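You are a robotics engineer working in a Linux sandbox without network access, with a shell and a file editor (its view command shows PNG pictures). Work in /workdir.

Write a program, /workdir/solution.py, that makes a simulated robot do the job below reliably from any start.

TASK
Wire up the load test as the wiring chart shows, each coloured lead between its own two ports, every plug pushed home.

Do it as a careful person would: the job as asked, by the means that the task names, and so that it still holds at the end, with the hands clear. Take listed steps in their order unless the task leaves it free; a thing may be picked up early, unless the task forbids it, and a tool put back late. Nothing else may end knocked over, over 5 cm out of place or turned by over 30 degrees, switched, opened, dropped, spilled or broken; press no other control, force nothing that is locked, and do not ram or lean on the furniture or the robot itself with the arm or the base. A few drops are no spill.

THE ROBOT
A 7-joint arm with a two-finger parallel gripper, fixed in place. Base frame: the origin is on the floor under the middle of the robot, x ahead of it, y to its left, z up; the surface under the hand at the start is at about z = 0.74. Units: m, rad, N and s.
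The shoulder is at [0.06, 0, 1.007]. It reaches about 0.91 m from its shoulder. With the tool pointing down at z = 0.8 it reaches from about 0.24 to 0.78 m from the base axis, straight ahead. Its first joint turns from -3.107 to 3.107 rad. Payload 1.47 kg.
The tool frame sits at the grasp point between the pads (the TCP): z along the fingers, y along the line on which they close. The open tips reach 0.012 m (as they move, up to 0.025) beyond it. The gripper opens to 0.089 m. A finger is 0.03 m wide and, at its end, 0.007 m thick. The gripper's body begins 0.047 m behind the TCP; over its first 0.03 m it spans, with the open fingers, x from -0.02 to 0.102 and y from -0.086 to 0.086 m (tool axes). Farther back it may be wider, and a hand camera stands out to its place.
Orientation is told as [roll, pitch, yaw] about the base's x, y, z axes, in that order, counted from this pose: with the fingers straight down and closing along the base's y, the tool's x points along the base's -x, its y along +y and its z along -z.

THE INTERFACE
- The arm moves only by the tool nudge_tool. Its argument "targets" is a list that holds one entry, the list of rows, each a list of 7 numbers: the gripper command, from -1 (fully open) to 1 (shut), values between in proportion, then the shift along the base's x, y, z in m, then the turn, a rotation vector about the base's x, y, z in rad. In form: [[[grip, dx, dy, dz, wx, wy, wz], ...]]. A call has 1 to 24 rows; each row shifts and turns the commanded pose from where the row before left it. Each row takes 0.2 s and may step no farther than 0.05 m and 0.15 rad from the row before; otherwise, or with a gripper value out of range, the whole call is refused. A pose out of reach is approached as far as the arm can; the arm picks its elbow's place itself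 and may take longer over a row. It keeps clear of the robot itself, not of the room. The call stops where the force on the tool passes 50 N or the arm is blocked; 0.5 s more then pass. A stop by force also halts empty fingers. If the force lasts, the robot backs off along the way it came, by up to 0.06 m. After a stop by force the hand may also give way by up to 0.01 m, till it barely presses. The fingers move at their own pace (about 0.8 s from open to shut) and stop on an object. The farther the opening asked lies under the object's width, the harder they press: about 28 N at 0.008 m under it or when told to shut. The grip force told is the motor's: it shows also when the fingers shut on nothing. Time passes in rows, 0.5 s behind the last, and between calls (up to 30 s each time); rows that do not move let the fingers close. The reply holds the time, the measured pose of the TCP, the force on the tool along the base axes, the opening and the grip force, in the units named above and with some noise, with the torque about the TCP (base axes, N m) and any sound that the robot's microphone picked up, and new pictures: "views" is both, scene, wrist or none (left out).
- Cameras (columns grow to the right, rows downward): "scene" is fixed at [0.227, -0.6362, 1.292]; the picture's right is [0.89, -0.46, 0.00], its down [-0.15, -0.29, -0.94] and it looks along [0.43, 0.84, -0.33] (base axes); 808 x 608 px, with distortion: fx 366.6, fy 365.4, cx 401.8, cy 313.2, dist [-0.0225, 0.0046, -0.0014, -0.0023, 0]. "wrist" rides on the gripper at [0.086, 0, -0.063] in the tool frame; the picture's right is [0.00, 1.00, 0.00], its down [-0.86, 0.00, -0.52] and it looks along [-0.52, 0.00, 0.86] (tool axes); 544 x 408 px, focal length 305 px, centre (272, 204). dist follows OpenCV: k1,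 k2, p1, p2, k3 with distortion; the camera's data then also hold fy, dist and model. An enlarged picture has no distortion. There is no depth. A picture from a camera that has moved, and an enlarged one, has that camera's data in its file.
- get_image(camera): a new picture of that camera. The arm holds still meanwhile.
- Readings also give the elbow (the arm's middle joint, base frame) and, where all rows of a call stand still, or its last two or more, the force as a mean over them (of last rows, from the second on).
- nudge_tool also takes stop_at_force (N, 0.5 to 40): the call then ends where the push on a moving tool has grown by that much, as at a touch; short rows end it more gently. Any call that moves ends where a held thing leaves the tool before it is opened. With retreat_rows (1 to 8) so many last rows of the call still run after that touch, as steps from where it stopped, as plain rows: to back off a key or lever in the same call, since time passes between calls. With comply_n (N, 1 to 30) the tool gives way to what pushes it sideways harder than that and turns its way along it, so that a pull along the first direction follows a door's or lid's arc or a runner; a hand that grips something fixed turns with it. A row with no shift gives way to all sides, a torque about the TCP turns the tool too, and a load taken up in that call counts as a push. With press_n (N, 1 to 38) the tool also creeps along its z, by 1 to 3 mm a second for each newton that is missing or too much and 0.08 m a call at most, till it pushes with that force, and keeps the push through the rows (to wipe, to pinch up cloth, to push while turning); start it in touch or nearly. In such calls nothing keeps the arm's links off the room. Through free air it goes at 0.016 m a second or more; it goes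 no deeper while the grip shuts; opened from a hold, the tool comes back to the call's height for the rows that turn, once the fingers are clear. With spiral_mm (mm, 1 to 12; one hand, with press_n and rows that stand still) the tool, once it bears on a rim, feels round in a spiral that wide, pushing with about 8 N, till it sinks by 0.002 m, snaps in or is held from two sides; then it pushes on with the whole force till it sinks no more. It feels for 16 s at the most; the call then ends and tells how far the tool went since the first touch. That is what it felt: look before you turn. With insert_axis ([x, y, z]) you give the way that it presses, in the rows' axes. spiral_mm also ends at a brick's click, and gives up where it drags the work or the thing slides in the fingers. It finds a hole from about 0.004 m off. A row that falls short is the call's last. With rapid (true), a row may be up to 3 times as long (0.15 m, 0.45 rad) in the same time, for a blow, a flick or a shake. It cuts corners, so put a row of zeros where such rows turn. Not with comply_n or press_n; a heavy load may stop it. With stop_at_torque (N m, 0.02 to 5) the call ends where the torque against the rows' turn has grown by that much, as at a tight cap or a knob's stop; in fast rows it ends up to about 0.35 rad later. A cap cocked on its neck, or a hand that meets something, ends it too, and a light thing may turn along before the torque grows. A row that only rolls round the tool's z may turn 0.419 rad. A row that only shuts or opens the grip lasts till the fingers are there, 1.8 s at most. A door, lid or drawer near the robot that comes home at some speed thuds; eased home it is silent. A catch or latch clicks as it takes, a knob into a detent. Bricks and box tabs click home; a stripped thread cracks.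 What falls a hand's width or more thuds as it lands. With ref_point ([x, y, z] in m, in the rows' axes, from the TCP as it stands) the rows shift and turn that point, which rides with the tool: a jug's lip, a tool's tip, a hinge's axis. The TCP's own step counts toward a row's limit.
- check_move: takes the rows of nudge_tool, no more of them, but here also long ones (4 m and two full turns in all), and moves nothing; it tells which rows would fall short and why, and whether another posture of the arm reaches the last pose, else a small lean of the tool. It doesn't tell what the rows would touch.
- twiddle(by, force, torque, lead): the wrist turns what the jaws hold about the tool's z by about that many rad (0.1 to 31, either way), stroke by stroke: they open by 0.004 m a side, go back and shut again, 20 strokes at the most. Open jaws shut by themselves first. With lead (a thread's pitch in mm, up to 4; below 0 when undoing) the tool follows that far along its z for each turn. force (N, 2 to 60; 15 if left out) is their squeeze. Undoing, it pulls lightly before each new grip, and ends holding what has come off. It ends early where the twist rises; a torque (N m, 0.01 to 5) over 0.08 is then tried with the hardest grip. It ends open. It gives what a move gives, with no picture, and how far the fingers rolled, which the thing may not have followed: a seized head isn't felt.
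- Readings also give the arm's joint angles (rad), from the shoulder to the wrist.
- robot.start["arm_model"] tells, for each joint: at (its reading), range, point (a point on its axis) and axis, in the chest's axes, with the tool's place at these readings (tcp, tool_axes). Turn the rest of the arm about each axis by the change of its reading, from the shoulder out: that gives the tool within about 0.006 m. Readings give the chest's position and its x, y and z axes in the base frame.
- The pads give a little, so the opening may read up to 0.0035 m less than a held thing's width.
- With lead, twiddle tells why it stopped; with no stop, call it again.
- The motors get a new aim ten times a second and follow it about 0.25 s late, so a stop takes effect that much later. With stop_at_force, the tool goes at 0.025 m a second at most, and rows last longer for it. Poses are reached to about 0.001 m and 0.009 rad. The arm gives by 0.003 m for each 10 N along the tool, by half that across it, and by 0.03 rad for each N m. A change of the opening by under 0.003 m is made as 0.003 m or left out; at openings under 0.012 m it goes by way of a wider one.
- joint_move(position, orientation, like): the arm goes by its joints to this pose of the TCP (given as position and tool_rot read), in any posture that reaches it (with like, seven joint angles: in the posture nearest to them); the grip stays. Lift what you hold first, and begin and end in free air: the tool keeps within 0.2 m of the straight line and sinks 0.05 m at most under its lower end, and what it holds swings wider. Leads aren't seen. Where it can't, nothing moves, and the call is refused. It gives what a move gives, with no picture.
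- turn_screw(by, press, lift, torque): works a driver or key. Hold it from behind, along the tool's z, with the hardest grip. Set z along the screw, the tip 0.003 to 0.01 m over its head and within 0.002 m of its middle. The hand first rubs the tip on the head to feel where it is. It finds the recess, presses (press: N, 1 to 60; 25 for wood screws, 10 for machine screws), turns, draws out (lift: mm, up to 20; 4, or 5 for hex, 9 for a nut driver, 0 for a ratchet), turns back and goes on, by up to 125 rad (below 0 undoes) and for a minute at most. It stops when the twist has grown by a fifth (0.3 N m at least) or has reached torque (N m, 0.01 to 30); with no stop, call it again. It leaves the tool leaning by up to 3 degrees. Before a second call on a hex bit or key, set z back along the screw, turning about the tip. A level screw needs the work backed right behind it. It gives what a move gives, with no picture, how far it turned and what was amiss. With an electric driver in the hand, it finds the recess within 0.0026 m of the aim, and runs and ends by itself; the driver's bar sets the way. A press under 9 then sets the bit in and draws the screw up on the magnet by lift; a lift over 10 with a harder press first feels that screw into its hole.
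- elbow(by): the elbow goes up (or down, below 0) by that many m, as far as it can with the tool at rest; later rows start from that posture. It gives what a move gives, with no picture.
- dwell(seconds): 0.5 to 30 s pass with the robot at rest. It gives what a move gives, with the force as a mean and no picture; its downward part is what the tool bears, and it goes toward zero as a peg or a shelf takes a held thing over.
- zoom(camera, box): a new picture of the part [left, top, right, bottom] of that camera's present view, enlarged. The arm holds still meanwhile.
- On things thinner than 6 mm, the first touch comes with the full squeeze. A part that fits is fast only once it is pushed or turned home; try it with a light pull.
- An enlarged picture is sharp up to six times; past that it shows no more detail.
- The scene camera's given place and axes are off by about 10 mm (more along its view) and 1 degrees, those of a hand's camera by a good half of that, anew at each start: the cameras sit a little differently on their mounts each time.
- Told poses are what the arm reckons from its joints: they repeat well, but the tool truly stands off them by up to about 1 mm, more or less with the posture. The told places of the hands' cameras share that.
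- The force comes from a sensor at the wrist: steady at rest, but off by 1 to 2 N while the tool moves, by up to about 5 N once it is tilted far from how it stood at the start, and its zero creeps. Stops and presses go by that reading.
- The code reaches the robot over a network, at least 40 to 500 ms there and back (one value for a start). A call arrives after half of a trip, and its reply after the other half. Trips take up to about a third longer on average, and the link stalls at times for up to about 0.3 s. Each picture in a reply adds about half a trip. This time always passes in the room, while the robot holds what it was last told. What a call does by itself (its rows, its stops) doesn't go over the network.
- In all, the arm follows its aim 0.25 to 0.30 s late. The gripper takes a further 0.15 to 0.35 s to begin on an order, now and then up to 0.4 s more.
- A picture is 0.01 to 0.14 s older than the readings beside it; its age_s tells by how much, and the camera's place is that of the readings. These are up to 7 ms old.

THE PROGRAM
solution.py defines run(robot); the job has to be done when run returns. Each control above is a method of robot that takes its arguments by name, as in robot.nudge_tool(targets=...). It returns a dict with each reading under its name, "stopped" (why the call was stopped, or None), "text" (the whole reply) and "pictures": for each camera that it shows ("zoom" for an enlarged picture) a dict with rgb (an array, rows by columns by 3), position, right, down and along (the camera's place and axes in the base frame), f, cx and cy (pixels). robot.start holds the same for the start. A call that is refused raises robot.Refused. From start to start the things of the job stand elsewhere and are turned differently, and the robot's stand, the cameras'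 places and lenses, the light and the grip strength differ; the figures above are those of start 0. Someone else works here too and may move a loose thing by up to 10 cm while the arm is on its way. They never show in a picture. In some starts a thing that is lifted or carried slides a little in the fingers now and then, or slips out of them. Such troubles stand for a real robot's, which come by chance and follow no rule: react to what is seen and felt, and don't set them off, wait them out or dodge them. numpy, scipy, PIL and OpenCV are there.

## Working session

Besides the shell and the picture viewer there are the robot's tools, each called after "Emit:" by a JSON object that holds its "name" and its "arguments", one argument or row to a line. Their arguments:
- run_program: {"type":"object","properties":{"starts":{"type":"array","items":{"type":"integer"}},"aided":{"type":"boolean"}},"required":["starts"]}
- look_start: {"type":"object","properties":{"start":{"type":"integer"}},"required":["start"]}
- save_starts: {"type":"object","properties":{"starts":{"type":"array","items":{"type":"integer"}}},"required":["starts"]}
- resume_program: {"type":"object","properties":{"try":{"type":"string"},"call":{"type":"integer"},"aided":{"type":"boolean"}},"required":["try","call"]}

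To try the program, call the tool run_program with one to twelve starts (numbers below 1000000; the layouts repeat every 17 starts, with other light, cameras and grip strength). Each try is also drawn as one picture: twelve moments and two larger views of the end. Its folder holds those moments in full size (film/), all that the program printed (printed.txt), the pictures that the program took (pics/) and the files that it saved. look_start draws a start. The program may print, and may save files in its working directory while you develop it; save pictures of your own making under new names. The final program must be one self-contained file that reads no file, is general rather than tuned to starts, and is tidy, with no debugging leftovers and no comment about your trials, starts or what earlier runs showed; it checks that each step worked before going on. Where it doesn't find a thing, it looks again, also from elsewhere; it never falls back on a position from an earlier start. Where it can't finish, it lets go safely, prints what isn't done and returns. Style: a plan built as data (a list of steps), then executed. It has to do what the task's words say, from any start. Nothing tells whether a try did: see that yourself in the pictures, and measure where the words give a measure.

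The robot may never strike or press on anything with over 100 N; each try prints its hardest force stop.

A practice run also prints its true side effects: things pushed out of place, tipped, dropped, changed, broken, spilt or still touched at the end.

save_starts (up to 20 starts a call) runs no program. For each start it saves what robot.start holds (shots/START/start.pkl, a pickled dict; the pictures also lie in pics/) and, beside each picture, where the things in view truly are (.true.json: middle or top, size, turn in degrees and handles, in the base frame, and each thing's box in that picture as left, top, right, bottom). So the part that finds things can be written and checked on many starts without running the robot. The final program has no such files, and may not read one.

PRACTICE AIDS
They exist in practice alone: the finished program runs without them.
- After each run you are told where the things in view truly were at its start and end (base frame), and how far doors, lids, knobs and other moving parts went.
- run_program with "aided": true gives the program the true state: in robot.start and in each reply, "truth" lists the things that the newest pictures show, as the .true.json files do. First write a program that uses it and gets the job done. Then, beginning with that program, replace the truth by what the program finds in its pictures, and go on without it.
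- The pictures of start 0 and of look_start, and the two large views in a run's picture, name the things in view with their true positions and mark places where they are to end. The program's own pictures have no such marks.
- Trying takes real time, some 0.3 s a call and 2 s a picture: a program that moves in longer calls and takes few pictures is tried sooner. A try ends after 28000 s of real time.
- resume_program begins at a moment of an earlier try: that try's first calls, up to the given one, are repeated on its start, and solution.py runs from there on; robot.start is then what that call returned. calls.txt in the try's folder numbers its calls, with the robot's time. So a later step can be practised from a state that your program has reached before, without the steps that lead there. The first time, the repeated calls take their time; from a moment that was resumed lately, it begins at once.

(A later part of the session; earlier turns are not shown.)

```bash
cd /workdir; cat dev/p7_job.py dev/p8_plan.py
```

```text
HOVER = 0.055
CARRY = 0.035
SNAG = 7.0
INSTRUMENT_TOP = 0.89
HAND_CORNERS = np.array([[x, side * y, z] for side in (-1, 1) for x, y, z in (
    (-0.022, 0.088, -0.045), (0.104, 0.088, -0.045), (-0.03, 0.088, -0.10), (0.12, 0.04, -0.064),
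    (-0.016, 0.04, -0.02), (0.016, 0.04, -0.02), (-0.015, 0.02, 0.025), (0.015, 0.02, 0.025))])


def on_bench(spot, axes, opening, level):
    """The pose in which the fingertips just touch the bench on both sides of a spot."""
    lowest = 0.015 * abs(axes[2, 0]) + (opening / 2 + 0.005) * abs(axes[2, 1])
    rise = level - BODY_RADIUS + lowest - spot[2]
    aside = axes[:, 2] - (axes[:, 2] @ unit(axes[:, 0] * [1, 1, 0])) * unit(axes[:, 0] * [1, 1, 0])
    return Pose(spot + rise * aside / aside[2] - axes @ FINGERTIP, axes)


class Bench:
    """The work at the bench."""

    def __init__(self, hand, row):
        self.hand, self.row = hand, row
        self.level = row.origin[2] - LYING_BELOW_PORTS
        self.seated = {}
        self.tried = []
        self.scene = None

    def port(self, index, out=0.0, up=0.0):
        return self.row.point(PORT_ALONG[index], out, up)

    def possible(self, pose):
        """Whether the arm reaches a pose with the hand clear of the instruments."""
        corners = pose.point(HAND_CORNERS)
        return pose.slack > 0.012 and bool(np.all((self.row.out(corners) > 0.004) | (corners[:, 2] > INSTRUMENT_TOP)))

    def survey(self, shift=0.0, back=0.0):
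        """Looks down on the bench from six places."""
        hand, row = self.hand, self.row
        stations = [(-0.04, 0.20), (0.10, 0.27), (0.26, 0.19), (0.42, 0.27), (0.58, 0.19), (0.72, 0.26)]
        patches = []
        hand.aim_jaws(FULL_OPENING)
        for along, out in stations[::1 if row.along(hand.pose.place) < 0.34 else -1]:
            eye = row.point(along + shift, out + back, 0.28)
            twist = hand.side * max(hand.side * wrap(row.yaw - azimuth(eye)), -0.9 * WRIST_SWING)
            axes = tool_axes(azimuth(eye) + twist, np.radians(-6))
            hand.travel(within_reach(Pose(eye - axes @ CAMERA_PLACE, axes)), floor=0.92)
            view = hand.look()
            patches.append(bench_patch(view, row, row.point(row.along(view.place), 0.15), 0.27, 0.001))
        self.scene = Scene(patches, row, self.seated)
        dev('scene', self)

    def lean_for(self, hold, port):
        for lean in np.radians([0, 8, -8, 16, -16, 24, -24]):
            if hold.pose(self.port(port, -0.035), self.row.yaw, lean).slack > 0.015:
                return lean
        return None

    def grasp_for(self, plug, port):
        """The most upright grasp with which the plug can be taken to the port, or None."""
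        for tilt, lean in sorted(itertools.product([8, 12, 16, 20, 24], [0, 5, -5, 10, -10]),
                                 key=lambda angles: angles[0] + 2 * abs(angles[1])):
            axes = tool_axes(plug.yaw, max(np.radians(tilt) + np.arcsin(plug.axis[2]), 0.0), np.radians(lean))
            spot = plug.front - GRIP_BEHIND_FRONT * plug.axis
            pose = on_bench(spot, axes, PICK_OPENING, max(self.level, spot[2] - 0.004))
            hold = hold_of(plug, pose)
            twists = pose.twist, hold.pose(self.port(port), self.row.yaw).twist
            one_side = min(max(twists), -min(twists)) < 2 * WRIST_SWING and np.ptp(twists) < 2.4
            if one_side and self.possible(pose) and self.lean_for(hold, port) is not None:
                return pose
        return None

    def measure(self, plug, port):
        """Views the plug from two places, the second of them over its grasp."""
        hand = self.hand
        hand.aim_jaws(PICK_OPENING)
        hover = self.grasp_for(plug, port).shifted(UP * HOVER)
        asides = [within_reach(hover.shifted(UP * 0.02 + way * 0.06 * heading(plug.yaw + np.pi / 2))) for way in (1, -1)]
        aside = max(asides, key=lambda pose: min(self.row.out(pose.place), 0.08) + min(pose.slack, 0.05))
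        hand.travel(aside, then=[hover, Pose(self.port(port, 0.04), tool_axes(self.row.yaw))], floor=0.85)
        patches = [bench_patch(hand.look(), self.row, plug.middle, 0.07, 0.0005)]
        hand.move(hover)
        patches.append(bench_patch(hand.look(), self.row, plug.middle, 0.07, 0.0005))
        flat = fit_plug(plug, patches[1:], self.level)
        free = fit_plug(flat, patches, self.level)
        found = free if free.middle[2] > self.level + 0.0028 and free.misfit < 0.15 else flat
        dev('measure', self, plug, found, free)
        if found.misfit > MISFIT_LIMIT or np.linalg.norm(found.middle - plug.middle) > 0.015:
            raise Trouble("the plug is not where it was seen")
        return found

    def lower(self, pose, force=4.0):
        """Lowers the fingers to a pose on the bench, and returns how far above it they came to rest."""
        hand = self.hand
        if not hand.move(pose.shifted(UP * 0.025), pose.shifted(UP * 0.006), step=0.005, stop_at_force=force + 3):
            hand.move(pose.shifted(-UP * 0.003), step=0.0015, stop_at_force=force)
        touch = hand.pose.place[2] - pose.place[2]
        hand.move(hand.pose.shifted(UP * 0.0005))
        return touch

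    def pick(self, plug, port):
        hand = self.hand
        plug = self.measure(plug, port)
        grasp = self.grasp_for(plug, port)
        if grasp is None:
            raise Trouble("the plug lies where the hand cannot take it")
        touch = self.lower(grasp)
        if touch > 0.005:
            raise Trouble("something is under the fingers")
        hand.set_jaws(0.0)
        hand.rest()
        hold = hold_of(plug, hand.pose.shifted(-UP * (min(touch, 0.001) + 0.0008)))
        dev('grasped', self, hold, touch)
        self.check_grip()
        return hold

    def holds_plug(self):
        return 0.0105 < self.hand.opening < 0.0142

    def check_grip(self):
        if not self.holds_plug():
            raise Trouble("the plug is not in the jaws")

    def carry(self, *poses):
        if stopped := self.hand.move(*poses, step=0.005, stop_at_force=SNAG):
            raise Trouble(f"the lead did not follow ({stopped})")

    def let_go(self):
        """Opens the jaws a little and rises."""
        hand = self.hand
        hand.set_jaws(min(hand.opening + 0.008, PICK_OPENING))
        away = max(0.06 - self.row.out(hand.pose.place), 0.0) * -self.row.inward
        hand.move(hand.pose.shifted(UP * 0.03 + away / 3), step=0.005, stop_at_force=SNAG)
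        hand.move(hand.pose.shifted(away).at_height(0.87), step=0.02)

    def inspect(self, hold, port, lean):
        """Holds the plug in front of its port, pin dipped towards the bench, and sees how it sits in the jaws."""
        hand = self.hand
        dip = hold.tilt + np.radians(12)
        self.carry(within_reach(hold.pose(self.port(port, 0.10, CARRY), self.row.yaw, lean, dip)))
        self.check_grip()
        view = hand.zoom(hand.pose.point(hold.tip * [0.8, 0, 1]), 3)
        edges = held_edges(view, hand.pose, hold)
        seen = refined(hold, (view.place - hand.pose.place) @ hand.pose.axes, edges) if edges else hold
        dev('inspect', self, hold, seen, len(edges))
        return seen

    def sight_port(self, hold, port, lean):
        """Brings the pin before the port and returns the port's place as the camera sees it from there."""
        hand, row = self.hand, self.row
        self.carry(*(hold.pose(self.port(port, out, up), row.yaw, lean) for out, up in ((0.04, 0.02), (0.016, 0.0))))
        self.check_grip()
        view = hand.zoom(self.port(port), 3)
        pixel, match = find_ring(view, row, self.port(port), 0.003, 0.0045)
        seen = view.on_plane(pixel, row.origin, row.inward) if match > 0.45 else self.port(port)
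        dev('port', self, port, seen, match)
        return seen

    def push(self, hold, entering):
        """Pushes the plug in step by step, giving way sideways, and unloads it; tells if it snapped and how deep."""
        hand, row = self.hand, self.row
        hand.rest(2)
        zero, aim, snapped = hand.force, hand.pose.place, False
        for _ in range(30):
            force = hand.force - zero
            push, depth = -force @ row.inward, -row.out(hand.pose.point(hold.tip))
            dev('push', self, hold, force, aim)
            if snapped or depth > 0.024 or push > (40 if depth > 0.007 else entering):
                break
            shift = row.inward * (0.0035 if depth > 0.007 else 0.0025) + (force + push * row.inward) * 0.0002
            stopped = hand.send([[hand.grip, *shift, 0, 0, 0]] + [[hand.grip] + [0.0] * 6] * 2)
            aim, snapped = hand.pose.place if stopped else aim + shift, "snap" in hand.heard
            if stopped:
                break
        hand.send([[hand.grip, *((hand.pose.place - aim) * 0.45), 0, 0, 0]] * 2)
        dev('pushed', self, snapped, depth)
        return snapped or "snap" in hand.heard, depth

    def regrip(self, port, lean, tilt):
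        """Takes a plug that is part way in afresh, so that it lies as the socket holds it."""
        hand = self.hand
        hand.set_jaws(0.018)
        axes = tool_axes(self.row.yaw, tilt, lean)
        hand.move(Pose(self.port(port, 0.028, -0.0045) - axes @ FINGERTIP, axes), step=0.003, stop_at_force=SNAG)
        hand.set_jaws(0.0)
        self.check_grip()
        return Hold((self.port(port, -0.011) - hand.pose.place) @ hand.pose.axes, tilt)

    def insert(self, hold, port):
        hand, row = self.hand, self.row
        lean = self.lean_for(hold, port)
        self.carry(hand.pose.at_height(hold.pose(self.port(port, 0.0, CARRY), row.yaw).place[2]))
        for attempt, rise in enumerate((0.0, 0.0, 0.002, -0.002)):
            hold = self.inspect(hold, port, lean)
            if not 0.0 < hold.tilt < 0.6 or (lean := self.lean_for(hold, port)) is None:
                raise Trouble("the plug has turned in the jaws")
            target = self.sight_port(hold, port, lean) + UP * rise
            for out in (0.006, 0.003):
                self.carry(hold.pose(target - out * row.inward, row.yaw, lean))
            snapped, depth = self.push(hold, 14 + 3 * attempt)
            if snapped or depth > 0.007:
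                break
            ray = unit(hold.tip - CAMERA_PLACE)
            hold = Hold(hold.tip + ray * (0.0015 - depth) / (hand.pose.axes @ ray @ row.inward), hold.tilt)
            self.carry(hand.pose.shifted(-0.02 * row.inward))
        else:
            raise Trouble("the pin did not find the socket")
        for _ in range(3):
            if not snapped:
                snapped, _ = self.push(self.regrip(port, lean, max(hold.tilt, np.radians(8))), 40)
        if not snapped:
            hand.set_jaws(PICK_OPENING)
            raise Trouble("the plug did not go home")

    def plug_in(self, plug, port):
        try:
            hold = self.pick(plug, port)
            try:
                self.insert(hold, port)
            except Trouble:
                if self.holds_plug():
                    self.put_down(plug, hold)
                raise
            self.seated[port] = plug.colour
        finally:
            self.let_go()

    def free_place(self, plug, clutter, near, port, reach):
        """Where within `reach` of a place the plug could best lie to be taken next."""
        options = []
        twist = wrap(plug.yaw - self.row.yaw)
        yaws = {plug.yaw - np.clip(twist - np.clip(twist, -limit, limit), -1.7, 1.7) for limit in (0.0, 0.6)}
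        for radius, bearing, yaw in itertools.product(np.linspace(0.0, reach, 7), np.arange(16) * np.pi / 8, yaws):
            middle = near * [1, 1, 0] + radius * heading(bearing) + UP * self.level
            lying = Plug(plug.colour, middle + heading(yaw) * BODY_LENGTH / 2, heading(yaw))
            out, off = self.row.out(middle), abs(self.row.along(middle) - PORT_ALONG[port])
            crossed = sum(clutter.under_fingers(place, yaw, 0.0) > 8 for place in np.linspace(near, middle, 6)[2:])
            cost = (clutter.over_plug(lying, 0.002) + 0.3 * clutter.over_plug(lying, 0.01) + 3 * crossed + 100 * radius
                    + 30 * off + 1000 * max(0.075 - out, out - 0.19, 0.0))
            options.append((cost, lying))
        options.sort(key=lambda option: option[0])
        return next((lying for _, lying in options[:40] if self.grasp_for(lying, port)), options[0][1])

    def put_down(self, plug, hold):
        """Lays the held plug on a free place nearby."""
        hand = self.hand
        axis = unit(hand.pose.axes @ hold.axis * [1, 1, 0])
        held = Plug(plug.colour, hand.pose.point(hold.tip) - axis * PIN_LENGTH, axis)
        port = int(np.abs(PORT_ALONG - self.row.along(held.middle)).argmin())
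        lying = self.free_place(held, self.scene.around(plug), held.middle, port, 0.08)
        pose = self.grasp_for(lying, port) or on_bench(held.middle, hand.pose.axes, 0.0, self.level)
        hand.move(pose.at_height(hand.pose.place[2]), step=0.005, stop_at_force=SNAG)
        self.lower(hand.pose.at_height(pose.place[2]))

    def handles(self, plug, clutter):
        """The places on a plug and its cord where it may be gripped, as (cost, pose, opening), the freest first."""
        spots = [(plug.front - behind * plug.axis, plug.yaw, 0.021) for behind in (0.02, 0.01, 0.03, 0.0, 0.04)]
        spots += [(place, yaw, 0.014) for place, yaw in self.scene.cord_behind(plug)[1:]]
        options = []
        for (place, yaw, opening), (tilt, lean) in itertools.product(spots, (
                (3, 0), (12, 0), (25, 0), (3, 15), (3, -15), (20, 20), (20, -20))):
            pose = on_bench(place, tool_axes(yaw, np.radians(tilt), np.radians(lean)), opening, self.level)
            if self.possible(pose) and (opening > 0.02 or not lean):
                cost = (clutter.under_fingers(place, yaw, opening) + 0.2 * clutter.under_fingers(place, yaw, opening + 0.008)
                        + 100 * np.linalg.norm(place - plug.middle) + 0.3 * (tilt + abs(lean))
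                        + 20 * sum(np.linalg.norm(pose.place - other) < 0.012 for other in self.tried))
                options.append((cost, pose, opening))
        return sorted(options, key=lambda option: option[0])

    def shift(self, plug, port):
        """Draws a plug that cannot be taken where it lies to a free place."""
        hand = self.hand
        clutter = self.scene.around(plug)
        handles = self.handles(plug, clutter)
        if not handles:
            raise Trouble("the lead lies where the hand cannot take it")
        cost, grasp, opening = handles[0]
        lying = self.free_place(plug, clutter, plug.middle, port, 0.10)
        spin = turn(UP * wrap(lying.yaw - plug.yaw))
        goal = within_reach(Pose(lying.middle + spin @ (grasp.place - plug.middle), spin @ grasp.axes))
        dev('shift', self, plug, lying, grasp, opening, cost)
        self.tried.append(grasp.place)
        hand.aim_jaws(opening)
        hand.travel(grasp.shifted(UP * HOVER), then=[goal], floor=0.85)
        try:
            if (touch := self.lower(grasp, 6.0)) > 0.006:
                raise Trouble("something is under the fingers")
            hand.set_jaws(0.0)
            dev('shifting', self, touch)
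            if hand.opening < 0.0015:
                raise Trouble("the lead is not in the jaws")
            hand.move(hand.pose.shifted(UP * 0.012), goal.shifted(UP * 0.012), step=0.005, stop_at_force=SNAG)
            self.lower(hand.pose.at_height(goal.place[2] + 0.002))
        finally:
            self.let_go()
CORD_LENGTH = 0.46
FREE = 3


def cord_path(start, start_way, end, end_way):
    """Points of a smooth curve as long as a cord that leaves its two ends in these directions."""
    t = np.linspace(0, 1, 60)[:, None]
    curves = [(1 - t) ** 3 * start + 3 * (1 - t) ** 2 * t * (start + handle * start_way)
              + 3 * (1 - t) * t ** 2 * (end + handle * end_way) + t ** 3 * end for handle in np.arange(0.02, 0.36, 0.01)]
    return min(curves, key=lambda curve: abs(np.linalg.norm(np.diff(curve, axis=0), axis=1).sum() - CORD_LENGTH))


def effort(bench, plug, port):
    """How awkward it is to put this plug into this port now, for this step and for the plugs that are left."""
    row, scene = bench.row, bench.scene
    others = [other for other in scene.plugs if other is not plug]
    mates = [other for other in others if other.colour == plug.colour]
    ends = [(bench.port(other, 0.041), -row.inward) for other, colour in bench.seated.items() if colour == plug.colour]
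    ends += [(mate.rear, -mate.axis) for mate in mates] + [(plug.rear, -plug.axis)]
    path = cord_path(bench.port(port, 0.041), -row.inward, *ends[0])[:30 if mates else None]
    path = np.concatenate([np.linspace(bench.port(port), path[0], 6), path])
    cost = 2 * abs(row.along(plug.middle) - PORT_ALONG[port])
    for other in others:
        gap = np.linalg.norm(path[:, None, :2] - np.linspace(other.tip, other.rear, 7)[:, :2], axis=-1).min()
        cost += np.clip((0.04 - gap) / 0.025, 0, 1)
    for mate in mates:
        spare = next(other for other, colour in enumerate(bench.chart) if colour == plug.colour and other != port)
        cost += 0.7 * ((row.along(mate.middle) - row.along(plug.middle)) * (spare - port) < 0)
    return cost


def next_steps(bench, setbacks):
    """The possible steps (action, plug, port), the best first."""
    steps = []
    for plug in bench.scene.plugs:
        crowded = bench.scene.around(plug).over_plug(plug) > FREE
        for port, colour in enumerate(bench.chart):
            if colour == plug.colour and port not in bench.seated:
                direct = not crowded and bench.grasp_for(plug, port) is not None
                cost = effort(bench, plug, port) + 0.9 * (not direct) + 0.3 * setbacks.count(port)
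                steps.append((cost, bench.plug_in if direct else bench.shift, plug, port))
    return sorted(steps, key=lambda step: step[0])


def run(robot):
    hand = Hand(robot)
    hand.take_posture(hand.side, hand.pose.place)
    row = calibrate(hand, find_row(hand))
    bench = Bench(hand, row)
    dev('row', bench)
    bench.chart = read_chart(hand, row)
    setbacks, blind = [], 0
    for _ in range(30):
        if len(bench.seated) == len(PORTS):
            break
        bench.survey(0.08 * (blind % 2), 0.05 * (blind > 1))
        steps = next_steps(bench, setbacks)
        if not steps:
            blind += 1
            print('NOTHING SEEN')
            if blind > 3:
                break
            continue
        blind = 0
        cost, action, plug, port = steps[0]
        print('STEP', (plug.colour, port), action.__name__, round(cost, 2))
        try:
            action(plug, port)
        except Trouble as trouble:
            setbacks.append(port)
            print('TROUBLE', (plug.colour, port), trouble)
    print('SEATED', len(bench.seated))
    bench.survey()
```

```bash
cd /workdir; cat dev/p3_row.py dev/p4_cal.py dev/p5_see.py
```

```text
def coloured_rings(view):
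    """Small red or green spots on a dark ground, as (colour, place at the height of the ports)."""
    rgb = blur(view.rgb, 1.0)
    rgb = rgb * np.median(rgb) / np.median(rgb.reshape(-1, 3), axis=0)
    red, green, blue = np.moveaxis(rgb, -1, 0)
    bright = rgb.max(axis=-1)
    circle = np.stack([np.cos(np.arange(16) * np.pi / 8), np.sin(np.arange(16) * np.pi / 8)], axis=1)
    spots = []
    for colour, excess, least in (("red", red - np.maximum(green, blue), 0.22),
                                  ("green", green - np.maximum(red, blue), 0.12)):
        _, _, stats, middles = cv2.connectedComponentsWithStats((excess > least * (bright + 25)).astype(np.uint8))
        for (_, _, width, height, area), middle in zip(stats[1:], middles[1:]):
            place = view.on_plane(middle, UP * (BENCH_Z + PORT_HEIGHT))
            depth = (place - view.place) @ view.axes[:, 2]
            if not 0.1 < depth < 1.1 or area < 5:
                continue
            size = 0.015 * view.f / depth
            around = ndimage.map_coordinates(bright, (middle + 1.1 * size * circle).T[::-1], order=1, mode="nearest")
            if 0.35 * size < max(width, height) < 1.6 * size and np.median(around) < 0.8 * np.median(bright):
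                spots.append((colour, place))
    return spots


def match_row(spots):
    """The row that most of the spots agree with, and how many of its coloured ports were seen."""
    wanted = [(port[2], port[3]) for port in PORTS if port[2] != "black"]
    if len(spots) < 2:
        return None, 0
    places = np.array([place for _, place in spots])
    alike = np.array([[colour == seen for seen, _ in spots] for colour, _ in wanted])
    alongs = np.array([along for _, along in wanted])
    best = (0.0, None, 0)
    for a, b in itertools.combinations(range(len(wanted)), 2):
        for i, j in itertools.product(np.flatnonzero(alike[a]), np.flatnonzero(alike[b])):
            span = places[j] - places[i]
            if abs(np.linalg.norm(span) / (alongs[b] - alongs[a]) - 1) > 0.08:
                continue
            middle = (places[i] + places[j]) / 2 - unit(span) * (alongs[a] + alongs[b]) / 2
            row = Row(middle, np.arctan2(span[1], span[0]) + np.pi / 2)
            gaps = np.linalg.norm(row.point(alongs)[:, None] - places, axis=-1)
            gaps = np.where(alike, gaps, 1.0).min(axis=1)
            score = np.maximum(0, 1 - (gaps / 0.03) ** 2).sum()
            if score > best[0] and row.out(SHOULDER) > 0.3:
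                best = (score, row, int((gaps < 0.025).sum()))
    return best[1:]


def find_row(hand):
    """Looks round until the whole row of ports has been seen."""
    spots, row, count = [], None, 0
    for radius, height in ((0.30, 1.08), (0.36, 1.02)):
        for bearing in np.radians([20, 55, -15, 90, -50]):
            place = SHOULDER + radius * heading(bearing - hand.side * 0.26)
            hand.travel(Pose(place, tool_axes(bearing, 0.6)).at_height(height))
            spots += coloured_rings(hand.look())
            row, count = match_row(spots)
            if count == 7:
                return row
    if count < 5:
        raise Trouble("the instruments were not found")
    return row


RING_RADII = (0.0028, 0.009)


def find_ring(view, row, guess, search, half_width=0.012):
    """The pixel of the middle of the port's two white rings within `search` of the guess, and the match."""
    cell = 0.00025
    steps = np.arange(-int((search + 0.012) / cell), int((search + 0.012) / cell) + 1) * cell
    patch = view.sample(grid(guess, row.right, -UP, steps, steps)).min(axis=-1)
    inner = np.arange(-48, 49) * cell
    radius = np.hypot(inner[:, None], inner)
    width = np.hypot(0.0004, 1.0 * np.linalg.norm(guess - view.place) / view.f)
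    rings = sum(np.exp(-0.5 * ((radius - ring) / width) ** 2) for ring in RING_RADII).astype(np.float32)
    cut = 48 - round(half_width / cell)
    patch, rings = patch[:, cut:patch.shape[1] - cut], rings[:, cut:97 - cut]
    (column, line), match = peak(cv2.matchTemplate(patch, rings, cv2.TM_CCOEFF_NORMED))
    found = guess + (steps[48] + column * cell) * row.right - (steps[48] + line * cell) * UP
    return view.project(found), match


def fit_row(views, sightings, row, mount):
    """The row and the camera's mount that explain the sightings (view, port, pixel), and each one's miss in mm."""
    def misses(x):
        ports = Row(x[6:9], x[9]).point(PORT_ALONG)
        for view in views:
            view.remount(x[:6])
        return np.array([(view.project(ports[port]) - pixel) * np.linalg.norm(ports[port] - view.place) / view.f
                         for view, port, pixel in sightings]) * 1000

    def residuals(x):
        return np.concatenate([misses(x).ravel(), x[:3] / 0.03, x[3:6] / 0.05])

    x = least_squares(residuals, np.r_[mount, row.origin, row.yaw], loss="soft_l1", f_scale=0.4, x_scale=0.001).x
    return Row(x[6:9], x[9]), x[:6], np.linalg.norm(misses(x), axis=1)


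def solve_row(views, row, mount):
    """Fits first to the coloured spots, then to the white rings; gives the row, the mount and the good sightings."""
    ports = row.point(PORT_ALONG)
    sightings = [(view, port, view.project(place))
                 for view in views for colour, place in coloured_rings(view) for port in range(len(PORTS))
                 if PORTS[port][2] == colour and np.linalg.norm(place - ports[port]) < 0.05]
    for search in (0.005, 0.002, None):
        if len(sightings) < 10:
            return row, mount, 0
        row, mount, misses = fit_row(views, sightings, row, mount)
        if search is None:
            return row, mount, int((misses < 0.8).sum())
        sightings = []
        for view, (port, place) in itertools.product(views, enumerate(row.point(PORT_ALONG))):
            if view.shows(place, 12) and np.linalg.norm(place - view.place) < 0.45:
                pixel, match = find_ring(view, row, place, search)
                if match > 0.55:
                    sightings.append((view, port, pixel))


def calibrate(hand, row):
    """Views the ports from several sides to learn where the row stands and how the camera sits."""
    def stations(distance):
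        left = [(0.08, -5, 12, 0), (0.12, -5, 40, -22), (0.22, -28, 18, 22)]
        right = [(0.45, 28, 18, -22), (0.55, 5, 40, 22), (0.58, 5, 12, 0)]
        for along, yaw, tilt, lean in (left + right)[::-hand.side]:
            axes = tool_axes(row.yaw + np.radians(yaw), np.radians(tilt), np.radians(lean))
            yield looking_at(row.point(along), distance, axes)

    views = []
    for distance in (0.24, 0.28):
        for pose in list(stations(distance)):
            try:
                hand.travel(pose)
                views.append(hand.look())
            except Trouble:
                continue
        found, mount, good = solve_row(views, row, hand.mount)
        if good >= 22 and len(views) >= 5:
            hand.mount = mount
            return found
    raise Trouble("the ports could not be measured")


LEAD_HUES = {"red": 0, "orange": 25, "yellow": 50, "green": 135, "blue": 222}
COLOURS = [*LEAD_HUES, "black"]


class Patch:
    """A view's colours at a grid of points: how far something covers the plain ground there, and in which colour."""

    def __init__(self, view, points, cell, valid=True):
        self.eye, self.points, self.cell = view.place, points, cell
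        self.valid = valid & (view.sample(points, view.free) > 0.99)
        rgb = view.sample(points, blur(view.rgb, 0.6))
        rgb /= np.median(rgb[self.valid], axis=0) + 1 if self.valid.any() else 255
        rgb[~self.valid] = 1.0
        low = rgb.min(axis=-1)
        size = int(0.026 / cell) | 1
        ground = blur(cv2.morphologyEx(blur(low, 0.001 / cell), cv2.MORPH_CLOSE, np.ones((size, size))), 0.003 / cell)
        self.cover = np.clip((0.8 - low / (ground + 0.01)) / 0.45, 0, 1) * self.valid
        smooth = blur(rgb, 0.0007 / cell)
        hue = cv2.cvtColor(smooth, cv2.COLOR_RGB2HSV)[..., :1]
        nearest = np.abs((hue - list(LEAD_HUES.values()) + 180) % 360 - 180).argmin(axis=-1)
        least = np.minimum(0.15 * (ground - smooth.min(axis=-1)), 0.2 * smooth.max(axis=-1))
        grey = np.ptp(smooth, axis=-1) < 0.05 + least
        self.colour = np.where(grey, COLOURS.index("black"), nearest)

    def cells(self, points):
        """The columns and lines of a level patch at which its eye sees these points."""
        origin = self.points[0, 0]
        steps = np.stack([self.points[0, 1] - origin, self.points[1, 0] - origin], axis=1) / self.cell ** 2
        rays = points - self.eye
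        return (self.eye + rays * (origin[2] - self.eye[2]) / rays[..., 2:] - origin) @ steps

    def share(self, colour):
        return self.cover * (self.colour == COLOURS.index(colour))


CHART_BEHIND = 0.22


def chart_lines(view, row):
    """The colours of the lines that leave the chart's ports, from left to right, or None."""
    cell = 0.001
    patch = Patch(view, grid(row.point(0.0, -CHART_BEHIND), row.right, UP,
                             np.arange(0.08, 0.61, cell), np.arange(0.19, 0.28, cell)), cell)
    shares = np.stack([ndimage.uniform_filter(patch.share(colour), (7, 3)) for colour in COLOURS], axis=-1)
    readings = []
    for line in shares:
        runs, count = ndimage.label(line.sum(axis=-1) > 0.3)
        colours = tuple(COLOURS[line[runs == run + 1].sum(axis=0).argmax()] for run in range(count))
        if count == len(PORTS) and all(colours.count(colour) == 2 for colour in COLOURS):
            readings.append(colours)
    best = max(readings, key=readings.count, default=None)
    return best if readings.count(best) >= 4 else None


def read_chart(hand, row):
    """The colour of the lead that the chart shows at each port."""
    hand.aim_jaws(FULL_OPENING)
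    for along, distance, tilt in ((0.34, 0.44, 65), (0.36, 0.40, 60), (0.30, 0.48, 58), (0.38, 0.42, 70)):
        axes = tool_axes(row.yaw, np.radians(tilt))
        try:
            hand.travel(looking_at(row.point(along, -CHART_BEHIND, 0.25), distance, axes))
        except Trouble:
            continue
        if colours := chart_lines(hand.look(), row):
            return colours
    raise Trouble("the wiring chart could not be read")


PIN_LENGTH = 0.018
BODY_LENGTH = 0.031
BODY_RADIUS = 0.0062
CONE_LENGTH = 0.010
CORD_RADIUS = 0.002
LYING_BELOW_PORTS = 0.041
MISFIT_LIMIT = 0.35


@dataclass
class Plug:
    """A plug: the middle of its body's front and the direction of its pin."""
    colour: str
    front: np.ndarray
    axis: np.ndarray
    misfit: float = 0.0

    @property
    def middle(self):
        return self.front - self.axis * BODY_LENGTH / 2

    @property
    def tip(self):
        return self.front + self.axis * PIN_LENGTH

    @property
    def rear(self):
        return self.front - self.axis * (BODY_LENGTH + CONE_LENGTH)

    @property
    def yaw(self):
        return np.arctan2(self.axis[1], self.axis[0])

    def sight(self, eye, points):
        """For each ray: where along the axis it passes nearest, how near, and the cotangent of their angle."""
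        rays = points - eye
        rays /= np.linalg.norm(rays, axis=-1, keepdims=True)
        cosine, offset = rays @ self.axis, eye - self.front
        square = np.maximum(1 - cosine ** 2, 0.01)
        along = (offset @ self.axis - cosine * (rays @ offset)) / square
        gap = np.abs(np.cross(rays, self.axis) @ offset) / np.sqrt(square)
        return along, gap, np.abs(cosine) / np.sqrt(square)

    def outline(self, eye, points, soft):
        """How far the body and the cord's end cover these points for the eye, from 0 to 1."""
        along, gap, slant = self.sight(eye, points)
        bulge = slant * np.sqrt(np.maximum(BODY_RADIUS ** 2 - gap ** 2, 0))
        body = np.minimum(BODY_RADIUS - gap, BODY_LENGTH / 2 + bulge - np.abs(along + BODY_LENGTH / 2))
        radius = np.interp(-along - BODY_LENGTH, [0, CONE_LENGTH, CONE_LENGTH + 0.002], [0.0048, 0.0028, CORD_RADIUS])
        tail = np.minimum(radius - gap, -along - BODY_LENGTH / 2)
        return 0.5 + 0.5 * np.tanh(np.maximum(body, tail) / soft)


def fit_plug(guess, patches, level):
    """The plug near the guess that looks like the patches; from two of them its height over `level` is fitted too."""
    def plug_at(x):
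        rise = x[3:] if len(patches) > 1 else np.zeros(2)
        axis = unit(heading(x[2] / 0.02) + UP * (rise[0] - rise[1]) / BODY_LENGTH)
        return Plug(guess.colour, np.array([x[0], x[1], level + rise.mean()]) + axis * BODY_LENGTH / 2, axis)

    def evidence(plug, patch):
        near = patch.valid & (np.linalg.norm(patch.points - plug.middle, axis=-1) < 0.05)
        points, own, cover = patch.points[near], patch.share(plug.colour)[near], patch.cover[near]
        along, gap, _ = plug.sight(patch.eye, points)
        keep = (gap < 0.011) & (along > -0.052) & (along < 0.028)
        other = (patch.colour[near] != COLOURS.index("black")) & (cover - own > 0.15)
        pin = (gap < 0.0035) & (along > -0.001) & (along < PIN_LENGTH + 0.004) & (plug.colour == "black")
        keep &= ~other & ~pin
        return patch, points[keep], own[keep]

    def errors(x, seen, soft):
        plug = plug_at(x)
        misses = [(plug.outline(patch.eye, points, soft * patch.cell) - own) * patch.cell * 1000
                  for patch, points, own in seen]
        return np.concatenate([*misses, x[3:] / 0.002])

    x = np.array([*guess.middle[:2], guess.yaw * 0.02, 0.0, 0.0])
    for soft in (2.5, 1.0):
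        seen = [evidence(plug_at(x), patch) for patch in patches]
        x = least_squares(errors, x, args=(seen, soft), x_scale=0.001, ftol=1e-3, max_nfev=25).x
    plug = plug_at(x)
    seen = [evidence(plug, patch) for patch in patches]
    area = sum((plug.outline(patch.eye, points, patch.cell) * patch.cell ** 2).sum() for patch, points, _ in seen)
    plug.misfit = (errors(x, seen, 1.0)[:-2] ** 2).sum() / (area * 1e6 + 1e-9) if area > 0.00025 * len(seen) else 1.0
    return plug


def plugs_in(patch, colour, level):
    """The plugs of this colour that lie in the patch, the best match first."""
    share = patch.share(colour)
    thickness = blur(cv2.distanceTransform((share > 0.4).astype(np.uint8), cv2.DIST_L2, 5), 0.002 / patch.cell)
    strip = np.stack(np.meshgrid(np.arange(-0.014, 0.015, 0.002), [-0.004, 0, 0.004]), axis=-1).reshape(-1, 2)
    plugs = []
    for _ in range(6):
        (column, line), radius = peak(thickness)
        if radius * patch.cell < 0.003:
            break
        cv2.circle(thickness, (round(column), round(line)), int(0.014 / patch.cell), 0.0, -1)
        middle = patch.points[round(line), round(column)]
        fills = {}
        for yaw in np.radians(np.arange(0, 180, 10)):
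            cells = patch.cells(middle + strip @ [heading(yaw), heading(yaw + np.pi / 2)])
            fills[yaw] = ndimage.map_coordinates(share, cells.T[::-1], order=1).mean()
        axis = heading(max(fills, key=fills.get))
        plugs += [fit_plug(Plug(colour, middle + way * axis * BODY_LENGTH / 2, way * axis), [patch], level)
                  for way in (1, -1)]
    return [group[0] for group in grouped(plugs, 0.012)]


def grouped(plugs, distance):
    """The well matching plugs in groups that lie at the same place, the best of each group first."""
    groups = []
    for plug in sorted(plugs, key=lambda plug: plug.misfit):
        near = [group for group in groups if np.linalg.norm(group[0].middle - plug.middle) < distance]
        if plug.misfit < MISFIT_LIMIT:
            near[0].append(plug) if near else groups.append([plug])
    return groups


def bench_patch(view, row, middle, reach, cell):
    """The bench in front of the panels within `reach` of a point, at the height of a lying plug."""
    steps = np.arange(-reach, reach, cell)
    outs = row.out(middle) + steps
    origin = row.point(row.along(middle), 0.0, -LYING_BELOW_PORTS)
    return Patch(view, grid(origin, row.right, -row.inward, steps, outs[(outs > 0.0) & (outs < 0.38)]), cell)
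```

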